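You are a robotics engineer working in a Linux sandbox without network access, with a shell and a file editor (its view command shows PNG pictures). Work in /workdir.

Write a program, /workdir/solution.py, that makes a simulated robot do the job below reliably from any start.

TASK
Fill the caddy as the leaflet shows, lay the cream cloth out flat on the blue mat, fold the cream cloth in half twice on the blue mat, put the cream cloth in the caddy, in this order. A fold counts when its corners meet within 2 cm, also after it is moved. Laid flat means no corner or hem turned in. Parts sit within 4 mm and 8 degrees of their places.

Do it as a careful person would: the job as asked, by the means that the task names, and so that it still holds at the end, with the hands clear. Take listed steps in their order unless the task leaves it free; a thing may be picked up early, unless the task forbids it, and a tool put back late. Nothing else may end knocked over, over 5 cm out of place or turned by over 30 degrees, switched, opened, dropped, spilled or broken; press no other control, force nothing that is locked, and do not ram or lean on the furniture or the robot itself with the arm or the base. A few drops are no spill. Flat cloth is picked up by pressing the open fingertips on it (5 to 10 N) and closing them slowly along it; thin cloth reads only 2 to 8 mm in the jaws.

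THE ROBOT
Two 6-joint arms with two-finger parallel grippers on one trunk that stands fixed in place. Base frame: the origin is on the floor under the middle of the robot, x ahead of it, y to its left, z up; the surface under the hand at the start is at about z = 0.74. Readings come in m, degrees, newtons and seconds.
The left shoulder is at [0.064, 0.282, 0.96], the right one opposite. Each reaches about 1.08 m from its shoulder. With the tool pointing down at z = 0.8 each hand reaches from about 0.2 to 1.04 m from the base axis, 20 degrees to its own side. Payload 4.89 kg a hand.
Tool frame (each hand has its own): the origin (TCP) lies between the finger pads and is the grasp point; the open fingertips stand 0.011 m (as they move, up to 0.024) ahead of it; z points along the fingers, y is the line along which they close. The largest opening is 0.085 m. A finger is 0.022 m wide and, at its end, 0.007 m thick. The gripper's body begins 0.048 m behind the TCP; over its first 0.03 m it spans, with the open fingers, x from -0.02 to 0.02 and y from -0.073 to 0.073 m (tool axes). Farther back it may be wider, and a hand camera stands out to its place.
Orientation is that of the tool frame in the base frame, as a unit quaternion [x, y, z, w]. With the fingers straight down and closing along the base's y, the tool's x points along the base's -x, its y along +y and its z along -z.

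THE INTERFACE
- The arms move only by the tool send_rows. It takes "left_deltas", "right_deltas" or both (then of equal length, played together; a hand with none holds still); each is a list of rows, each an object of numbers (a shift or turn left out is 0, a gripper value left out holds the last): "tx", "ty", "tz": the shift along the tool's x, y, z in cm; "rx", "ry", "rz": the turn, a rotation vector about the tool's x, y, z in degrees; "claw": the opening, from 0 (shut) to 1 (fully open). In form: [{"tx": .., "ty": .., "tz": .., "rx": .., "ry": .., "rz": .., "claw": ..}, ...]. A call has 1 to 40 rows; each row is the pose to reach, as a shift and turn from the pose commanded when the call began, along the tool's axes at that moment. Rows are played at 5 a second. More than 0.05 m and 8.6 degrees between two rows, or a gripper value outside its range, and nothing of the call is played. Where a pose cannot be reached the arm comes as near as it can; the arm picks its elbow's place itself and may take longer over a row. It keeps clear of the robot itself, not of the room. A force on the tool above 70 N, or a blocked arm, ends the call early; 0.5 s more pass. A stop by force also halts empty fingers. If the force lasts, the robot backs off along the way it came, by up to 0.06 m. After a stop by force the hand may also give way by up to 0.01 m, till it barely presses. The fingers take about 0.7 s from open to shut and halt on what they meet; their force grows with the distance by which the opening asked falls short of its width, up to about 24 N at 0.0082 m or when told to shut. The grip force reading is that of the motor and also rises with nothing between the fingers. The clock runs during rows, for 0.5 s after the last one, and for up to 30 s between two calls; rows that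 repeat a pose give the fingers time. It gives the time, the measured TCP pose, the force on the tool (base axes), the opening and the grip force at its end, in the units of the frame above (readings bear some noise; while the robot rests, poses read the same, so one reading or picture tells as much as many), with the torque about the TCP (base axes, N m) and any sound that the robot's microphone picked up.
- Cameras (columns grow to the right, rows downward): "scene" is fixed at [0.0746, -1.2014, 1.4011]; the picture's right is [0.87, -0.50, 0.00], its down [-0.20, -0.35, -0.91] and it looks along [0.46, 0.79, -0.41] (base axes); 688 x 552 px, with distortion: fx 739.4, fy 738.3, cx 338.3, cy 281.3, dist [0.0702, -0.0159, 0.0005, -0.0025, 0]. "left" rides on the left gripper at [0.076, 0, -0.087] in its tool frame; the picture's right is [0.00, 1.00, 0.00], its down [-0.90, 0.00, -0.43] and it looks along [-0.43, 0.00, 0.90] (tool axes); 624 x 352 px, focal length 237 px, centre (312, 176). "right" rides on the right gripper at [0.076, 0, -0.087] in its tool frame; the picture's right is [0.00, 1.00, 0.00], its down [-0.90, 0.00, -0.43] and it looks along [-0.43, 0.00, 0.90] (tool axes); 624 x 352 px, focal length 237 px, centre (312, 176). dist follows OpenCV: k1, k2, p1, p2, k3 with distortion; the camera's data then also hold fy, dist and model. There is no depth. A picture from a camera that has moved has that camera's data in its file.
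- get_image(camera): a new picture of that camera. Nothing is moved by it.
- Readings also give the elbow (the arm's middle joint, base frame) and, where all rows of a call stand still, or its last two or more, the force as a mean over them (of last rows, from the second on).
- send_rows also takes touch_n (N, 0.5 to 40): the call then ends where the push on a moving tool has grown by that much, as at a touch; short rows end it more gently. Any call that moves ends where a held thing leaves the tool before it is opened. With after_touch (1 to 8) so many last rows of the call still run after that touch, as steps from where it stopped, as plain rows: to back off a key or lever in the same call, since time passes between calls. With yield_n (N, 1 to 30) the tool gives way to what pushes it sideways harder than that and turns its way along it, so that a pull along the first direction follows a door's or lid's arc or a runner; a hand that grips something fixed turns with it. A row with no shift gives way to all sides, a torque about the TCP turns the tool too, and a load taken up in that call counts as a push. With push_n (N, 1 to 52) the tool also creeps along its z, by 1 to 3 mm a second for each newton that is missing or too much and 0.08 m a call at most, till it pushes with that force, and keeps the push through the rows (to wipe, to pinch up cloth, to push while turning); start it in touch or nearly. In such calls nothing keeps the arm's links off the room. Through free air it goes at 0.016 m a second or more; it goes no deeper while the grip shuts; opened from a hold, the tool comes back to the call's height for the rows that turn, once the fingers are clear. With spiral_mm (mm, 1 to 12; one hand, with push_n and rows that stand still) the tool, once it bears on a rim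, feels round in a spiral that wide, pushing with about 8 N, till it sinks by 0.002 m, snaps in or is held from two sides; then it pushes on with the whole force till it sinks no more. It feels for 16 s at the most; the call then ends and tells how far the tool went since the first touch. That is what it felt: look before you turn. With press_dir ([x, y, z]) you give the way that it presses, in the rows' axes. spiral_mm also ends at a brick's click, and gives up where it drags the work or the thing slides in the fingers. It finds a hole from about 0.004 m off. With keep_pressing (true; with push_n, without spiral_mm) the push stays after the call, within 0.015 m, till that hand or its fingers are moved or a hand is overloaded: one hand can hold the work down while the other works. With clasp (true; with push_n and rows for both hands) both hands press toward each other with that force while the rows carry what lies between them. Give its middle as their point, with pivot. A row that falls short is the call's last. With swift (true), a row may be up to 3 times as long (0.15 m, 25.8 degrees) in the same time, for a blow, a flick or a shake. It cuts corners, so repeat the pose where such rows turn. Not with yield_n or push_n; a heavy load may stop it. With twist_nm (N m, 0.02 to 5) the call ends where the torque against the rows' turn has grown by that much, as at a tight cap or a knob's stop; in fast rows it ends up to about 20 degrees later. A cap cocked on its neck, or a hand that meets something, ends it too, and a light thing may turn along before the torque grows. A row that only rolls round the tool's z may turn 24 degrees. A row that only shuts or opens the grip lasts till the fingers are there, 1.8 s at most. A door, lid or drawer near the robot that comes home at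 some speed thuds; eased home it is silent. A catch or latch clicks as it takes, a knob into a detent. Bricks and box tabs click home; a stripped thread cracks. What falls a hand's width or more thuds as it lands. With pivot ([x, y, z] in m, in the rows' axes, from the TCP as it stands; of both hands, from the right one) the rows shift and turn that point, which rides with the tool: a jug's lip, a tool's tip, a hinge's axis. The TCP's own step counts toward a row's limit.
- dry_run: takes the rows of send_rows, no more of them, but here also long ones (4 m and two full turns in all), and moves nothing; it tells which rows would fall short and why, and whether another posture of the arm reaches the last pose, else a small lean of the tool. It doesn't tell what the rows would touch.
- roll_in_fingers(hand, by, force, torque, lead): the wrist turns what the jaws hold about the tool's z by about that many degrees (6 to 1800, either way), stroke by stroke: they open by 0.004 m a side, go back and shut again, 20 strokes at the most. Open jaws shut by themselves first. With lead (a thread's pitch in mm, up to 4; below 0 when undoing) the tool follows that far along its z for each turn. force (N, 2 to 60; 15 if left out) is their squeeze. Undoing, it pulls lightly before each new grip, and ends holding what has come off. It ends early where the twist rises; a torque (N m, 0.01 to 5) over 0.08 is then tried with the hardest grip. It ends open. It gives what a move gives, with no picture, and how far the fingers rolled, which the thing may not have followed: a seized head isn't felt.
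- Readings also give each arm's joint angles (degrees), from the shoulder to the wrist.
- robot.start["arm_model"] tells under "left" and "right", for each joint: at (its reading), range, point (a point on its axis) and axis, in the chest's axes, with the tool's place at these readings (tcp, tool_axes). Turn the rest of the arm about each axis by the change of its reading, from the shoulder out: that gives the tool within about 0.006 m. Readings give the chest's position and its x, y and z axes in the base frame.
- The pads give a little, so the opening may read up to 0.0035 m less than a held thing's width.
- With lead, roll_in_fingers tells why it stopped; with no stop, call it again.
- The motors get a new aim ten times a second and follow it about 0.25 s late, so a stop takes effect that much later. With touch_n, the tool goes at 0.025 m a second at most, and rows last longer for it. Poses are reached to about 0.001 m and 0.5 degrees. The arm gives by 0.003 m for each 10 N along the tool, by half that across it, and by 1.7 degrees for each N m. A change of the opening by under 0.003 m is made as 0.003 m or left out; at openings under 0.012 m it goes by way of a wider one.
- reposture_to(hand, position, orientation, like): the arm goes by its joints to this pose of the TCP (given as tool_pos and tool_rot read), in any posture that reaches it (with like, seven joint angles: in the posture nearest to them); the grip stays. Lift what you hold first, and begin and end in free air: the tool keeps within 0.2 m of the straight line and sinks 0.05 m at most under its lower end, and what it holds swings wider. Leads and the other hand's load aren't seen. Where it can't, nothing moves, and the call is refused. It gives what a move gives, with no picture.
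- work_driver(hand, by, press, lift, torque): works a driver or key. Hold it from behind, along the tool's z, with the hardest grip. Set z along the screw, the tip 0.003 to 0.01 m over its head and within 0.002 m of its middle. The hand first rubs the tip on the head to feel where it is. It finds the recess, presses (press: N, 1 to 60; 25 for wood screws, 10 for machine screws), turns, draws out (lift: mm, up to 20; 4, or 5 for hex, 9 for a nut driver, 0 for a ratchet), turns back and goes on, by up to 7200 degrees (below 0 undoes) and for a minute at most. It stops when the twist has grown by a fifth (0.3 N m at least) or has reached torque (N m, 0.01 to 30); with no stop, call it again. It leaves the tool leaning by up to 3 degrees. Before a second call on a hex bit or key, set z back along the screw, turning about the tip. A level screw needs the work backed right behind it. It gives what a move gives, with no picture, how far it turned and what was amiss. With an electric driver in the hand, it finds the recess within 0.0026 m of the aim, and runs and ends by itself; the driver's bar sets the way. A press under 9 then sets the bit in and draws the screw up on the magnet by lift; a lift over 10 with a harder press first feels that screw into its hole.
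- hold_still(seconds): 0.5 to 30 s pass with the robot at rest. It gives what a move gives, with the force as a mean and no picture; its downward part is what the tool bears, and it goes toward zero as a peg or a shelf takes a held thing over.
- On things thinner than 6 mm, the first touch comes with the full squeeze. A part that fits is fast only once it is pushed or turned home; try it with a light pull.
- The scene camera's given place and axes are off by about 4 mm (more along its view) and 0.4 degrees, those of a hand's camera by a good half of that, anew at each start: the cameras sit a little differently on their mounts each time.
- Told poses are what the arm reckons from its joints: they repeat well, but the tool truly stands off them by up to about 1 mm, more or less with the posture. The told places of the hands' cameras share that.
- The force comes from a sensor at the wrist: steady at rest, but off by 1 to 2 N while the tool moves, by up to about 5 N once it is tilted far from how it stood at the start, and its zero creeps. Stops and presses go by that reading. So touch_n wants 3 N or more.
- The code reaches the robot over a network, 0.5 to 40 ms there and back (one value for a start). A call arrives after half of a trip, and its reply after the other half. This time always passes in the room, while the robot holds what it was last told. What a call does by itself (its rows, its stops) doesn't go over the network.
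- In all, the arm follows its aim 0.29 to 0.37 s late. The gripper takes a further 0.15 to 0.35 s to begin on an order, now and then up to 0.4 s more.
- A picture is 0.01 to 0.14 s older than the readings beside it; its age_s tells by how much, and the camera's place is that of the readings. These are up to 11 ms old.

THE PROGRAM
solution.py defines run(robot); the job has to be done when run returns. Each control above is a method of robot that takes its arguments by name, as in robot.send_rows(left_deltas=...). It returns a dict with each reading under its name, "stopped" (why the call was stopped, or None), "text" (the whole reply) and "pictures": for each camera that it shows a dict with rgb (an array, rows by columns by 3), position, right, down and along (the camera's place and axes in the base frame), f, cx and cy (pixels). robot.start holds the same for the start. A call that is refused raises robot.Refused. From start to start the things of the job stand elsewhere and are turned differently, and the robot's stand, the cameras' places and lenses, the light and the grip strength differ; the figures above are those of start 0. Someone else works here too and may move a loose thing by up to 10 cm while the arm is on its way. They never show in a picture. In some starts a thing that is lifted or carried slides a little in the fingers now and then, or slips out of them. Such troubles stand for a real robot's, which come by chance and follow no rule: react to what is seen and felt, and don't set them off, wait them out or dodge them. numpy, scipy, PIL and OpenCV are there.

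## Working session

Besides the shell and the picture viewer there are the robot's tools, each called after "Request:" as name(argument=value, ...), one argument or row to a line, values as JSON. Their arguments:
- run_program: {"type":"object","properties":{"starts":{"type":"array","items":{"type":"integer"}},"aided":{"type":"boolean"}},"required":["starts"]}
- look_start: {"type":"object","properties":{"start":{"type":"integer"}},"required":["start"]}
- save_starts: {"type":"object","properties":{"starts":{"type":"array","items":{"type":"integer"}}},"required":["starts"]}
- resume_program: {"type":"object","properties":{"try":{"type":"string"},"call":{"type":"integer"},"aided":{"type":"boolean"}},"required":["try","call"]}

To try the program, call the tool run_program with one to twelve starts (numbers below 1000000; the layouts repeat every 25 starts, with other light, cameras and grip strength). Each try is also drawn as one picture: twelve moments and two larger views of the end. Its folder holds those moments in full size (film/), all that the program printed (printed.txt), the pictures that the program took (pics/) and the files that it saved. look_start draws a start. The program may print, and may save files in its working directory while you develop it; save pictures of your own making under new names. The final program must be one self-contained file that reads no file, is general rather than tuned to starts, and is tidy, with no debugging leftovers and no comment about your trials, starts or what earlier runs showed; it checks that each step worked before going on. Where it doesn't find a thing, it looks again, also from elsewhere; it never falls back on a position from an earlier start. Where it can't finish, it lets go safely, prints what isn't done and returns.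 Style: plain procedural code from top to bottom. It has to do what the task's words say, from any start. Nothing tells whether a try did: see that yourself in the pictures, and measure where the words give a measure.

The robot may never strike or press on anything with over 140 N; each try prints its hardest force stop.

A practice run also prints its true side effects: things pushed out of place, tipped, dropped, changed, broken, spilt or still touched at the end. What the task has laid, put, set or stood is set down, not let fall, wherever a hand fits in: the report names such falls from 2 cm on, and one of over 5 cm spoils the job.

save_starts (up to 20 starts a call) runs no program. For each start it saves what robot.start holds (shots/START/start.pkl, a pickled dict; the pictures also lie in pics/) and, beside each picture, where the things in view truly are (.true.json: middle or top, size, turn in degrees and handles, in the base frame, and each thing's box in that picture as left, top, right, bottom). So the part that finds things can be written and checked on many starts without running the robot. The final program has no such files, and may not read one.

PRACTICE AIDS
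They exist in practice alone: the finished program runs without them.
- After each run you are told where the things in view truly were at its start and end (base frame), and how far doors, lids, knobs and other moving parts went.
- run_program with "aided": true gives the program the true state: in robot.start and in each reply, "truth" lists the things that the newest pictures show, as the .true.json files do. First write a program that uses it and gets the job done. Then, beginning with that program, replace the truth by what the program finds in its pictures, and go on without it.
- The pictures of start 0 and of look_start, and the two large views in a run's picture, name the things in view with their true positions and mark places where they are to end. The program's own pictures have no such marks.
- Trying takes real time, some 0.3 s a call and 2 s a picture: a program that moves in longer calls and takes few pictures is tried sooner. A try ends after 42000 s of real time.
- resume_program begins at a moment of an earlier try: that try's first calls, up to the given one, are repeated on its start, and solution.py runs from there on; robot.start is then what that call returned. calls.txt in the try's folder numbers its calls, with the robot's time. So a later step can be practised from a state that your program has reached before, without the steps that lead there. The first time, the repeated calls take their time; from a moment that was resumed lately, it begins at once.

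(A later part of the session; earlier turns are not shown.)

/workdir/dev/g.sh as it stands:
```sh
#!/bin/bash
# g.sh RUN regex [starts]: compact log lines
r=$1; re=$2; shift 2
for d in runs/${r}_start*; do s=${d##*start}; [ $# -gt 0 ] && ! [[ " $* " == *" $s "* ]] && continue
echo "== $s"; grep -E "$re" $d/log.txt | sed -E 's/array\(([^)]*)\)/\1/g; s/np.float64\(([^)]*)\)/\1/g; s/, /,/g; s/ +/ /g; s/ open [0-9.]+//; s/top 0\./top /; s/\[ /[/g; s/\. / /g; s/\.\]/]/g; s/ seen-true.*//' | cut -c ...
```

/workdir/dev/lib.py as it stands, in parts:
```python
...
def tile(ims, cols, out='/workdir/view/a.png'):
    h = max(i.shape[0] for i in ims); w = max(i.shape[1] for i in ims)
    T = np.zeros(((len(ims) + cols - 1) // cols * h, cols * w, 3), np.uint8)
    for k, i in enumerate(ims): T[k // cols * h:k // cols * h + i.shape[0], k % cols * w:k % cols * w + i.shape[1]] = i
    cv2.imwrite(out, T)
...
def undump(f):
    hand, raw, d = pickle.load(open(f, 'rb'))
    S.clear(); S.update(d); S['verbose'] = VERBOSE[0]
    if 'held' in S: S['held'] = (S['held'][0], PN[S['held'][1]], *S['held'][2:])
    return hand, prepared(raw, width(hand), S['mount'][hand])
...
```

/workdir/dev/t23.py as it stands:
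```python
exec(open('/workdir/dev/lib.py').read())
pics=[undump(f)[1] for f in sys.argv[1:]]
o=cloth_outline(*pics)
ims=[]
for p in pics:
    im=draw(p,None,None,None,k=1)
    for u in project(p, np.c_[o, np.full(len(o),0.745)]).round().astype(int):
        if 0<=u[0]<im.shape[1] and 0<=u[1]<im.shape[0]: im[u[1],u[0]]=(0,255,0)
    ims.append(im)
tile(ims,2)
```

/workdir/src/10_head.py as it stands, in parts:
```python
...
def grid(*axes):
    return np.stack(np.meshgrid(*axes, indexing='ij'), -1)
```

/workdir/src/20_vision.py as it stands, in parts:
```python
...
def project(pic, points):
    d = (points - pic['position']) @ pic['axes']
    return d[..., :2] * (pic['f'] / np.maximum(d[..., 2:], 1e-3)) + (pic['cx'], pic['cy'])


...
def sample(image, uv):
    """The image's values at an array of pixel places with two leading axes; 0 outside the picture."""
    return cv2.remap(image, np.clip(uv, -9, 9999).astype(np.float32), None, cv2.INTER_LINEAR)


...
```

```bash
cd /workdir; W=190 dev/g.sh 054 'VARIANT|lopsided|16mm|gathered|over |laid 0|RELEASED|PAT|END|STEP stow|SETTLED' 4 9 22 34 29 47 45; W=150 dev/g.sh 054 'shut|hold' 4 9 22 34 29 47 45 | awk '/==/{if(l)print l; print; l=""; n=0; next}{a[n++]=$0; l=a[n-3] " | " a[n-2] " | " a[n-1]}END{print l}'
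```

```text
== 22
 22.3 VARIANT 0.06 -20 (0,0)
 121.8 STEP stow
 129.5 lopsided 2 -0.177
 132.8 16mm 0.0137 1.5 [-0.1 -1.9 3.1]
 142.1 16mm 0.0161 0.1 [-0.2 -0.1 0.3]
 151.3 16mm 0.0161 0.0 [-1 -0.4 0.7]
 154.6 gathered at [48,62,10] [[-2,-1,5],[4,1,1],[-1,1,-6],[-2,-2,1]] top 775 SPREAD 11
 161.3 over at [0,-347,48] [[-2,-1,4],[4,0,0],[-1,2,-6],[-1,-2,1]] top 814 SPREAD 10
 163.6 laid 0.0043 29.0 at [0,-436,19] [[-3,1,5],[4,1,0],[-1,0,-8],[-1,-1,4]] top 78 SPREAD 13
 167.0 RELEASED at [-4,-455,4] [[0,-2,5],[2,1,-2],[2,7,-3],[-2,-7,-1]] top 775 SPREAD 15
 172.5 PAT 0.7488 at [-4,-460,9] [[0,-2,5],[1,4,-7],[0,8,-8],[1,-9,8]] top 772 SPREAD 23
 179.1 END at [-3,-460,5] [[1,-2,3],[1,4,-3],[-1,7,-3],[0,-10,2]] top 77 SPREAD 18
== 29
 23.1 VARIANT 0.06 0 (-0.01,0.008)
 119.4 STEP stow
 126.8 lopsided 2 -0.2883
 130.1 16mm 0.0143 0.5 [1 -1.2 3.1]
 133.3 gathered at [36,19,15] [[2,1,6],[5,-1,-3],[-4,-1,-14],[-1,0,10]] top 779 SPREAD 24
 139.6 over at [-8,-351,52] [[1,-1,9],[8,0,-1],[-6,5,-18],[-3,-4,12]] top 819 SPREAD 31
 141.8 laid 0.0048 18.8 at [-7,-440,21] [[1,0,8],[5,-2,-1],[-5,3,-19],[-2,-1,12]] top 787 SPREAD 31
 144.8 RELEASED at [-5,-453,6] [[1,-4,5],[7,-3,-1],[-7,16,-5],[-1,-10,1]] top 775 SPREAD 27
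 150.4 PAT 0.7495 at [-5,-451,8] [[0,-4,5],[3,-6,-3],[-8,12,-6],[5,-4,6]] top 771 SPREAD 24
 156.6 END at [-2,-453,7] [[0,-4,5],[4,-2,-5],[-10,12,-5],[5,-8,6]] top 769 SPREAD 27
== 34
 24.7 VARIANT 0.06 0 (0,0)
 114.1 SETTLED stopped in row 13 (right hand): the held thing left the tool; the commanded pose is now the measured one [(0.006,0.2),(0.0064,0.1)]
 129.7 STEP stow
 137.3 lopsided 2 -0.223
 141.4 16mm 0.0159 0.2 [0.6 -1.7 2.8]
 145.5 gathered at [44,64,16] [[-6,-1,3],[6,0,1],[-4,2,-5],[3,-2,2]] top 774 SPREAD 12
 152.2 over true [[-7,-344,55],[5,-345,49],[47,-212,16],[1,-346,58]] top 816 PAIRS [-12 1] [-46 -134]
 154.4 laid 0.0092 27.9 true [[-7,-433,24],[4,-445,10],[45,-285,3],[1,-434,28]] top 782 PAIRS [-11 12] [-44 -149]
 157.5 RELEASED true [[-6,-450,4],[6,-445,2],[45,-285,3],[2,-463,2]] top 781 PAIRS [-12 -5] [-43 -178]
 163.0 PAT 0.755 true [[-8,-453,1],[5,-452,2],[45,-285,3],[2,-470,9]] top 781 PAIRS [-13 -1] [-43 -185]
 169.3 END true [[-5,-452,2],[5,-452,2],[45,-285,3],[2,-468,2]] top 781 PAIRS [-10 0] [-43 -183]
== 4
 23.3 VARIANT 0.06 0 (0,0)
 112.9 SETTLED stopped in row 13 (left hand): the held thing left the tool; the commanded pose is now the measured one [(0.0065,0.1),(0.0053,0.)]
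 128.6 STEP stow
 136.4 lopsided 2 0.1603
 139.7 16mm 0.0156 1.7 [0.2 -1.7 2.7]
 143.3 gathered at [41,20,15] [[-4,2,2],[5,-1,0],[3,-1,-6],[-6,2,3]] top 773 SPREAD 13
 149.6 over at [-4,-350,54] [[-4,1,2],[5,-2,0],[3,-1,-6],[-5,0,4]] top 814 SPREAD 13
 151.6 laid 0.0041 33.5 at [-4,-435,24] [[-3,1,2],[5,-2,0],[3,-2,-6],[-5,1,3]] top 782 SPREAD 12
 154.7 RELEASED at [-6,-458,12] [[-3,0,3],[5,-1,0],[0,1,-10],[-3,-1,6]] top 777 SPREAD 16
 160.2 PAT 0.7491 at [-11,-465,7] [[-2,-1,3],[4,2,-5],[0,5,-6],[-2,-5,9]] top 775 SPREAD 18
 166.9 END at [-9,-464,5] [[-1,0,1],[6,2,-2],[-4,3,-3],[-1,-4,5]] top 771 SPREAD 12
== 45
 22.0 VARIANT 0.06 -20 (0,0)
 101.9 SETTLED stopped in row 13 (right hand): the held thing left the tool; the commanded pose is now the measured one [(0.0056,0.),(0.0064,0.1)]
 116.8 STEP stow
 124.4 lopsided 2 -0.4205
 127.6 16mm 0.0143 0.3 [0.8 -1.2 2.9]
 136.6 16mm 0.016 0.1 [0.1 -0.1 2.3]
 140.9 gathered at [42,-81,13] [[-3,1,2],[7,-3,1],[-3,2,-3],[-2,-1,-1]] top 775 SPREAD 12
 145.8 over at [-1,-347,54] [[-3,1,2],[7,-3,1],[-2,3,-3],[-2,0,-1]] top 817 SPREAD 12
 148.0 laid 0.0045 39.5 at [-1,-433,24] [[-3,3,1],[7,-1,1],[-2,2,-4],[-3,-2,1]] top 782 SPREAD 11
 151.4 RELEASED at [-4,-459,13] [[-1,4,8],[6,-2,4],[-3,0,-12],[-3,-2,0]] top 776 SPREAD 20
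 157.1 PAT 0.7495 at [-6,-463,11] [[-7,-3,3],[5,-7,-2],[-2,3,-10],[3,6,9]] top 773 SPREAD 20
 163.2 END at [-6,-465,9] [[-7,-3,2],[6,-3,-4],[-1,5,-8],[2,1,9]] top 771 SPREAD 18
== 47
 22.0 VARIANT 0.05 0 (0,0)
 103.0 SETTLED stopped in row 13 (left hand): the held thing left the tool; the commanded pose is now the measured one [(0.0065,0.),(0.005,0.1)]
 118.0 STEP stow
 125.4 lopsided 2 0.3022
 128.7 16mm 0.014 0.2 [0.2 -1.9 3 ]
 137.8 16mm 0.0158 0.0 [-0.1 0 1.5]
 140.8 gathered at [38,48,22] [[-8,7,6],[7,-6,-7],[0,0,-11],[2,-2,12]] top 778 SPREAD 24
 147.5 over at [-6,-350,60] [[-8,6,7],[7,-5,-7],[-2,1,-12],[3,-3,11]] top 815 SPREAD 24
 149.5 laid 0.0032 31.6 at [-5,-437,29] [[-8,8,6],[7,-6,-6],[-2,-1,-13],[3,-1,12]] top 785 SPREAD 25
 152.6 RELEASED at [-4,-453,15] [[-7,2,7],[8,0,-6],[-5,6,-11],[3,-7,8]] top 772 SPREAD 24
 157.9 PAT 0.7501 at [-6,-454,3] [[-6,1,3],[8,-1,-2],[-5,7,-2],[4,-9,-1]] top 772 SPREAD 18
 164.3 END at [-6,-456,5] [[-5,1,4],[8,0,-3],[-6,8,-3],[4,-9,1]] top 771 SPREAD 20
== 9
 22.1 VARIANT 0.05 -20 (0,0)
 125.6 STEP stow
 132.9 lopsided 2 0.09615
 136.1 16mm 0.0155 0.2 [0.1 -1.5 3.5]
 139.4 gathered at [34,40,17] [[1,12,7],[1,-6,-5],[-5,-10,-15],[4,3,14]] top 775 SPREAD 33
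 146.0 over true [[-8,-350,65],[-4,-363,41],[55,-229,12],[-5,-358,69]] top 815 PAIRS [-4 13] [-60 -129]
 148.2 laid 0.0068 37.6 true [[-8,-428,35],[-1,-450,14],[56,-289,3],[-5,-433,43]] top 787 PAIRS [-7 22] [-61 -144]
 151.6 RELEASED true [[-8,-451,25],[1,-453,2],[56,-289,3],[-7,-461,26]] top 784 PAIRS [-9 2] [-63 -172]
 156.9 PAT 0.749 true [[-15,-456,9],[-3,-454,4],[56,-289,3],[-15,-465,13]] top 784 PAIRS [-12 -2] [-71 -176]
 163.3 END true [[-9,-455,16],[-2,-454,2],[56,-289,3],[-9,-465,18]] top 784 PAIRS [-7 -1] [-65 -176]
== 22
 152.8 shut [(0.0043,29.)] |  154.6 hold? [(0.0043,29.4)] |  161.3 hold? [(0.0043,28.9)]
== 29
 131.5 shut [(0.0053,19.9)] |  133.3 hold? [(0.0048,19.4)] |  139.6 hold? [(0.0048,18.8)]
== 34
 143.6 shut [(0.0096,29.1)] |  145.5 hold? [(0.0092,28.6)] |  152.2 hold? [(0.0092,28.8)]
== 4
 141.4 shut [(0.0072,20.7)] |  143.3 hold? [(0.0041,33.9)] |  149.6 hold? [(0.0041,34.1)]
== 45
 139.1 shut [(0.0045,39.8)] |  140.9 hold? [(0.0045,39.8)] |  145.8 hold? [(0.0045,40.)]
== 47
 139.0 shut [(0.0036,31.8)] |  140.8 hold? [(0.0032,31.7)] |  147.5 hold? [(0.0029,31.6)]
== 9
 137.7 shut [(0.0084,42.9)] |  139.4 hold? [(0.0071,39.1)] |  146.0 hold? [(0.0071,38.4)]
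```

```bash
cd /workdir; W=230 dev/g.sh 054 'STEP|TROUBLE|GAVE|short|cloth 0|hang|hold' 20 3 28 18 | cut -c1-210; cat runs/054_start20/printed.txt
```

```text
== 18
 31.1 cloth 0.08331 true [[-228,195,-46],[20,175,1],[34,516,-3],[-231,535,-29]] top 745 sides 253 341 267 340
 31.1 STEP lay_flat
 41.4 hold? [(0.0016,27.3),(0.0019,27.1)]
 46.0 hang [(0.0016,26.5),(0.0019,26.3)] true [[-227,-137,20],[-216,-170,219],[-178,157,232],[-221,202,57]] top 1.002 sides 202 329 186 341
 57.2 cloth 0.06298 true [[-161,-147,1],[28,-171,1],[39,163,1],[-142,194,1]] top 768 sides 191 334 184 342
 69.2 cloth 0.09273 true [[-138,-164,1],[142,-172,1],[140,166,1],[-135,177,1]] top 749 sides 280 338 275 341
 69.2 STEP first_fold
 82.1 hold? [(0.0019,26.8),(0.0019,27.)]
 84.8 hang [(0.0019,26.4),(0.0019,27.)] true [[-230,-36,11],[41,-21,12],[38,-21,12],[-240,-28,8]] top 923 B-T near [-10 8 -3] far [-3 0]
 90.5 short left [0.0006 -0.0164 -0.0211] left_joint angles: [8.5,32.1,0.0,116.4,153.4,60.4,9.9] right_joint angles: [34.6,75.8,0.0,27.6,104.2,124.9,29.0] right hand out of reach,approached as far as the arm ca
 90.5 TROUBLE the left hand fell short of its goal [[0.5654,0.0885,0.7846],[0.8005,0.0847,0.7766]]
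 92.3 short left [-0.0001 0 -0.1434] left_joint angles: [8.5,31.9,0.0,116.3,153.1,60.4,9.9] left hand out of reach,approached as far as the arm can: row 4 (row 4: the arm would meet the other arm; short by 0.02
 92.3 GAVE UP the left hand fell short of its goal
== 20
 29.4 cloth 0.08512 true [[-234,181,-31],[32,170,1],[36,510,-3],[-232,521,-28]] top 745 sides 268 340 269 340
 29.4 STEP lay_flat
 39.1 hold? [(0.0015,36.8),(0.0019,29.5)]
 43.8 hang [(0.0015,36.6),(0.0019,29.4)] true [[-212,-147,18],[-200,-170,223],[-179,158,231],[-220,193,41]] top 1.002 sides 207 329 197 341
 55.3 cloth 0.06236 true [[-159,-149,1],[30,-170,9],[37,162,1],[-140,192,1]] top 766 sides 190 332 180 342
 67.1 cloth 0.04876 true [[120,-205,1],[194,-237,-1],[183,59,1],[-71,59,1]] top 771 PAIRS [-74 32] [-254 0]
 78.3 cloth 0.04908 true [[120,-205,1],[178,-254,-3],[163,73,1],[-70,60,1]] top 768 PAIRS [-58 49] [-233 -13]
 88.1 cloth 0.04931 true [[120,-205,1],[182,-252,-3],[164,73,1],[-70,60,1]] top 768 PAIRS [-62 47] [-234 -13]
 88.1 STEP lay_flat
 99.1 short left [-0.0471 -0.0047] left_joint angles: [-0.2,89.6,0.0,1.1,91.0,53.5,-90.3] right_joint angles: [-1.7,88.0,0.0,3.5,90.6,54.6,-92.2] left joints allow a turn about the tool's z of: [80.0,-260.0] ri
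 99.1 TROUBLE the left hand fell short of its goal [[0.9785,0.1456,0.7658],[0.9804,-0.1735, 0.7666]]
 103.5 short left [-0.0148 0.0078 -0.0107] left_joint angles: [-0.5,78.0,0.0,2.0,80.0,54.7,-90.5] right_joint angles: [-1.9,87.9,0.0,3.5,90.3,54.9,-92.3] left joints allow a turn about the tool's z of: [80.0,-2
 103.5 GAVE UP the left hand fell short of its goal
== 28
 28.7 cloth 0.03631 true [[-168,221,-3],[-36,211,-3],[-10,443,-3],[-175,448,-1]] top 781 PAIRS [-132 10] [-165 5]
 28.7 STEP lay_flat
 44.0 cloth 0.06887 true [[-103,210,-3],[119,229,-3],[109,553,-3],[-143,509,0]] top 771 sides 223 324 256 302
 59.0 hold? [(0.0,15.1),(0.0013,20.8)]
 59.0 TROUBLE the cloth is not in the fingers [[0.7901,0.4705,0.7648],[0.7978,0.193 ,0.7685]]
 74.7 cloth 0.06621 true [[-93,210,-3],[116,234,-3],[113,556,-3],[-116,509,20]] top 776 sides 210 322 235 301
 74.7 STEP lay_flat
 86.0 hold? [(0.0017,22.4),(0.0,19.1)]
 86.0 TROUBLE the cloth is not in the fingers [[0.794 ,0.4745,0.7652],[0.7964,0.1967,0.7687]]
 101.6 cloth 0.06516 true [[-97,213,-3],[115,233,-3],[116,555,-3],[-89,510,12]] top 777 sides 213 322 210 297
 101.6 STEP lay_flat
 115.5 hold? [(0.002,20.7),(0.0,13.8)]
 115.5 TROUBLE the cloth is not in the fingers [[0.797 ,0.4743,0.7651],[0.7939,0.1962,0.7683]]
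 130.4 cloth 0.06418 true [[-101,218,-3],[113,236,-3],[115,555,-3],[-90,508,5]] top 777 sides 215 319 210 290
 130.4 STEP lay_flat
 145.5 hold? [(0.0033,29.8),(0.0,15.2)]
 145.5 TROUBLE the cloth is not in the fingers [[0.7955,0.4752,0.7654],[0.7922,0.1989,0.7689]]
 160.7 cloth 0.06321 true [[-108,232,-3],[108,235,-3],[118,551,-3],[-93,504,6]] top 778 sides 216 316 216 273
 160.7 STEP lay_flat
 174.5 hold? [(0.0023,30.5),(0.0,14.2)]
 174.5 TROUBLE the cloth is not in the fingers [[0.7967,0.471 ,0.7652],[0.7881,0.1993,0.7686]]
 189.7 cloth 0.06237 true [[-111,239,-3],[105,238,-2],[113,553,-3],[-94,500,6]] top 779 sides 216 315 214 262
 189.7 STEP lay_flat
 204.4 hold? [(0.0023,7.6),(0.0,18.)]
 204.4 TROUBLE the cloth is not in the fingers [[0.792 ,0.4727,0.7653],[0.7855,0.2013,0.7687]]
 210.8 GAVE UP the cloth could not be folded and put away
== 3
 29.2 cloth 0.03649 true [[-168,221,-3],[-36,211,-3],[-10,443,-3],[-175,448,-1]] top 781 PAIRS [-132 10] [-165 5]
 29.2 STEP lay_flat
 42.9 cloth 0.06937 true [[-108,210,-3],[115,226,-3],[109,552,-3],[-142,512,6]] top 767 sides 224 326 254 304
 56.9 hold? [(0.0012,27.5),(0.0,11.8)]
 56.9 TROUBLE the cloth is not in the fingers [[0.7876,0.4724,0.7657],[0.7923,0.1895,0.7685]]
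 72.4 cloth 0.06796 true [[-111,212,-3],[108,227,-3],[118,547,-3],[-85,513,12]] top 768 sides 220 320 206 302
 72.4 STEP lay_flat
 87.2 hold? [(0.002,29.),(0.0,11.2)]
 87.2 TROUBLE the cloth is not in the fingers [[0.797 ,0.468 ,0.7657],[0.7879,0.1931,0.768 ]]
 102.5 cloth 0.06685 true [[-112,217,-3],[104,228,-3],[121,547,-3],[-86,512,8]] top 768 sides 216 319 210 296
 102.5 STEP lay_flat
 116.6 hold? [(0.002,30.3),(0.0,11.2)]
 116.6 TROUBLE the cloth is not in the fingers [[0.7987,0.4695,0.7657],[0.7847,0.1956,0.7685]]
 131.7 cloth 0.06602 true [[-118,227,-3],[100,230,-3],[123,547,-3],[-90,508,6]] top 768 sides 218 318 217 283
 131.7 STEP lay_flat
 146.4 hold? [(0.002,30.3),(0.0,14.3)]
 146.4 TROUBLE the cloth is not in the fingers [[0.8009,0.4696,0.7656],[0.7802,0.1963,0.7682]]
 161.8 cloth 0.06492 true [[-127,240,-3],[95,229,-3],[123,549,-3],[-92,505,6]] top 768 sides 222 321 220 267
 161.8 STEP lay_flat
 171.9 hold? [(0.0072,20.7),(0.0,8.2)]
 171.9 TROUBLE the cloth is not in the fingers [[0.8002,0.4726,0.7659],[0.7763,0.197 ,0.768 ]]
 187.3 cloth 0.06418 true [[-130,247,-3],[81,229,-3],[129,547,-3],[-93,503,5]] top 768 sides 212 322 226 259
 187.3 STEP lay_flat
 196.9 hold? [(0.002,29.3),(0.002,25.)]
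 201.8 hang [(0.002,29.3),(0.002,24.5)] true [[-224,-186,94],[-220,-148,147],[-213,169,210],[-230,140,44]] top 1.002 PAIRS [-4 -38] [-17 -29]
 213.3 cloth 0.0523 true [[-80,-193,1],[-1,-150,1],[34,172,1],[-141,134,1]] top 767 PAIRS [-79 -43] [-175 -38]
 225.6 cloth 0.06489 true [[97,-219,-1],[212,-202,-1],[203,71,-3],[-68,74,1]] top 799 PAIRS [-115 -17] [-271 3]
 225.6 TROUBLE there is no room for the hands at the cloth [[0.7245,0.0438,0.9408],[0.7255,-0.1552, 0.9415]]
 225.6 GAVE UP the cloth could not be folded and put away
```

```bash
cd /workdir; grep -E "cloth 0" runs/054_start20/log.txt | sed -E 's/.*seen-true/seen-true/' ; ls runs/054_start20/*.pkl | xargs -n1 basename | tr '\n' ' '; python3 dev/t23.py runs/054_start20/d011* runs/054_start20/d012*; cp view/a.png view/b.png; python3 dev/t23.py runs/054_start3/d011* runs/054_start3/d012*; python3 -c "
import cv2,numpy as np
cv2.imwrite('/workdir/view/a.png',np.vstack([cv2.imread('/workdir/view/b.png'),cv2.imread('/workdir/view/a.png')]))"
```

```text
seen-true [[19, -3], [0, 1], [-1, -1], [17, 5]]
seen-true [[-1, 2], [1, 2], [1, -1], [0, 0]]
seen-true [[-140, 119], [2, 7], [0, -1], [2, 0]]
seen-true [[17, -25], [-6, 24], [1, 0], [2, 0]]
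seen-true [[15, -24], [-5, 22], [0, -2], [1, -1]]
d001_calibrate.pkl d002_calibrate.pkl d003_calibrate.pkl d004_calibrate.pkl d005_calibrate.pkl d006_calibrate.pkl d007_first_found.pkl d008_first_found.pkl d009_see_cloth.pkl d010_see_cloth.pkl d011_see_cloth.pkl d012_see_cloth.pkl d013_see_cloth.pkl d014_see_cloth.pkl d015_see_cloth.pkl d016_see_cloth.pkl d017_see_cloth.pkl d018_see_cloth.pkl 
```

View /workdir/view/a.png

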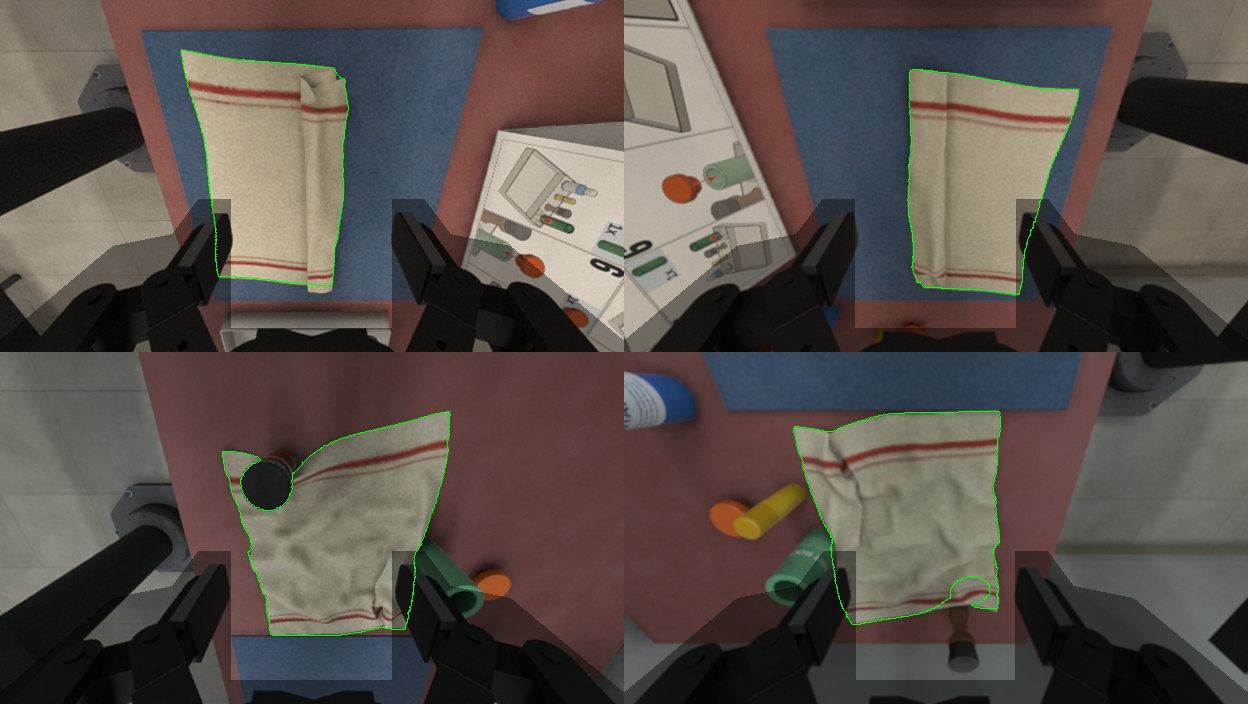

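```bash
cd /workdir; ls runs/054_start20/film; sed -n 28,42p runs/054_start20/calls.txt | tr '\n' ';'; python3 dev/t23.py runs/054_start20/d013* runs/054_start20/d014*; cp view/a.png view/b.png; python3 - <<'EOF'
import cv2,glob,numpy as np
fs=sorted(glob.glob('/workdir/runs/054_start20/film/*.png'))[6:9]
ims=[cv2.resize(cv2.imread(f)[120:420,120:536],(416,300)) for f in fs]
cv2.imwrite('/workdir/view/a.png',np.vstack([cv2.imread('/workdir/view/b.png'),np.hstack(ims)]))
EOF
```

```text
00_0s.png
01_8s.png
02_20s.png
03_25s.png
04_37s.png
05_44s.png
06_55s.png
07_62s.png
08_78s.png
09_83s.png
10_99s.png
11_103s.png
28 47.7 s send_rows;29 50.0 s send_rows;30 52.3 s send_rows;31 55.3 s send_rows;32 55.3 s get_image;33 55.4 s get_image;34 57.5 s send_rows;35 58.8 s send_rows;36 62.4 s send_rows;37 63.4 s send_rows;38 67.1 s send_rows;39 67.1 s get_image;40 67.2 s get_image;41 69.7 s send_rows;42 70.9 s send_rows;
```

View /workdir/view/a.png

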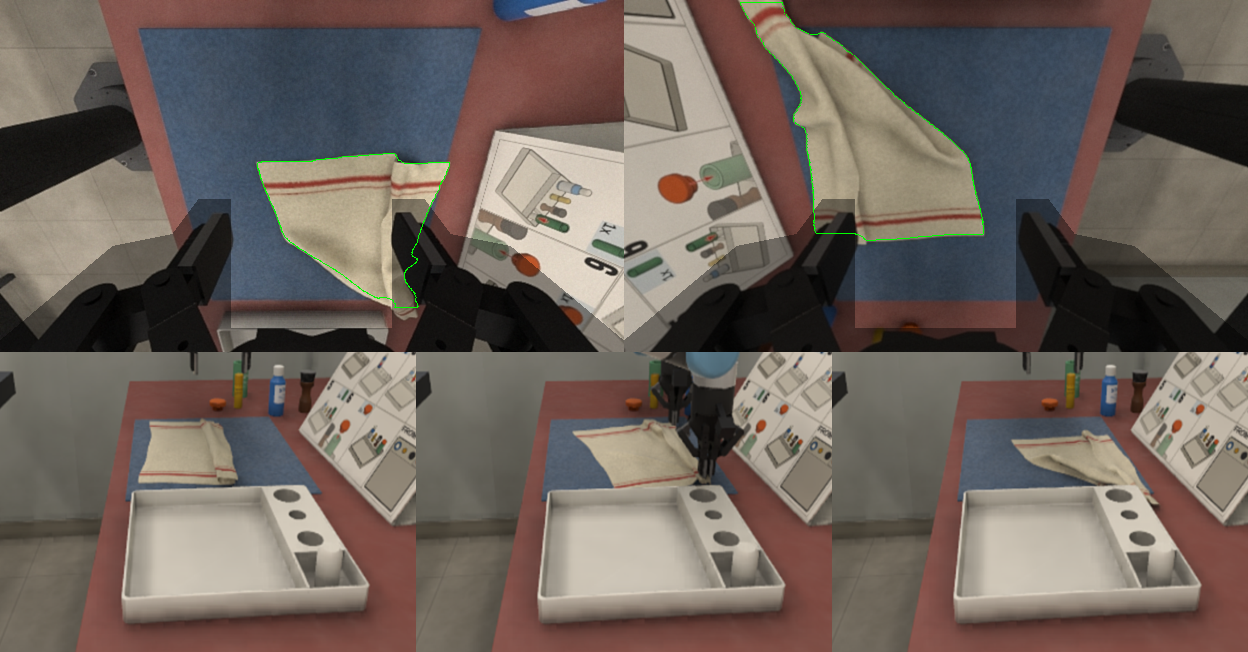

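```bash
cd /workdir
ls runs/054_start3/*.pkl | xargs -n1 basename | tr '\n' ' '; python3 - <<'EOF'
exec(open('/workdir/dev/lib.py').read())
ims=[]
for f in ['054_start3/d012*','054_start3/d015*','054_start3/d018*','054_start28/d012*','054_start28/d015*','054_start28/d018*']:
    hand,p=undump(glob.glob('/workdir/runs/'+f)[0])
    pts=grid(np.arange(0.90,0.60,-0.0008),np.arange(0.36,0.10,-0.0008),[0.741])[:,:,0]
    ims.append(sample(p['rgb'],project(p,pts))[...,::-1].astype(np.uint8))
tile(ims,3)
EOF
grep -E "shut|hold" runs/054_start3/log.txt | sed -E 's/array\(([^)]*)\)/\1/g' | head -4
```

```text
d001_calibrate.pkl d002_calibrate.pkl d003_calibrate.pkl d004_calibrate.pkl d005_calibrate.pkl d006_calibrate.pkl d007_first_found.pkl d008_first_found.pkl d009_see_cloth.pkl d010_see_cloth.pkl d011_see_cloth.pkl d012_see_cloth.pkl d013_first_found.pkl d014_see_cloth.pkl d015_see_cloth.pkl d016_first_found.pkl d017_see_cloth.pkl d018_see_cloth.pkl d019_first_found.pkl d020_see_cloth.pkl d021_see_cloth.pkl d022_first_found.pkl d023_see_cloth.pkl d024_see_cloth.pkl d025_first_found.pkl d026_see_cloth.pkl d027_see_cloth.pkl d028_see_cloth.pkl d029_see_cloth.pkl d030_see_cloth.pkl d031_see_cloth.pkl   55.0   shut [(0.0016, 27.5), (0.0, 11.8)]
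  56.9   hold? [(0.0012, 27.5), (0.0, 11.8)]
  85.4   shut [(0.002, 28.3), (0.0, 12.1)]
  87.2   hold? [(0.002, 29.), (0.0, 11.2)]
```

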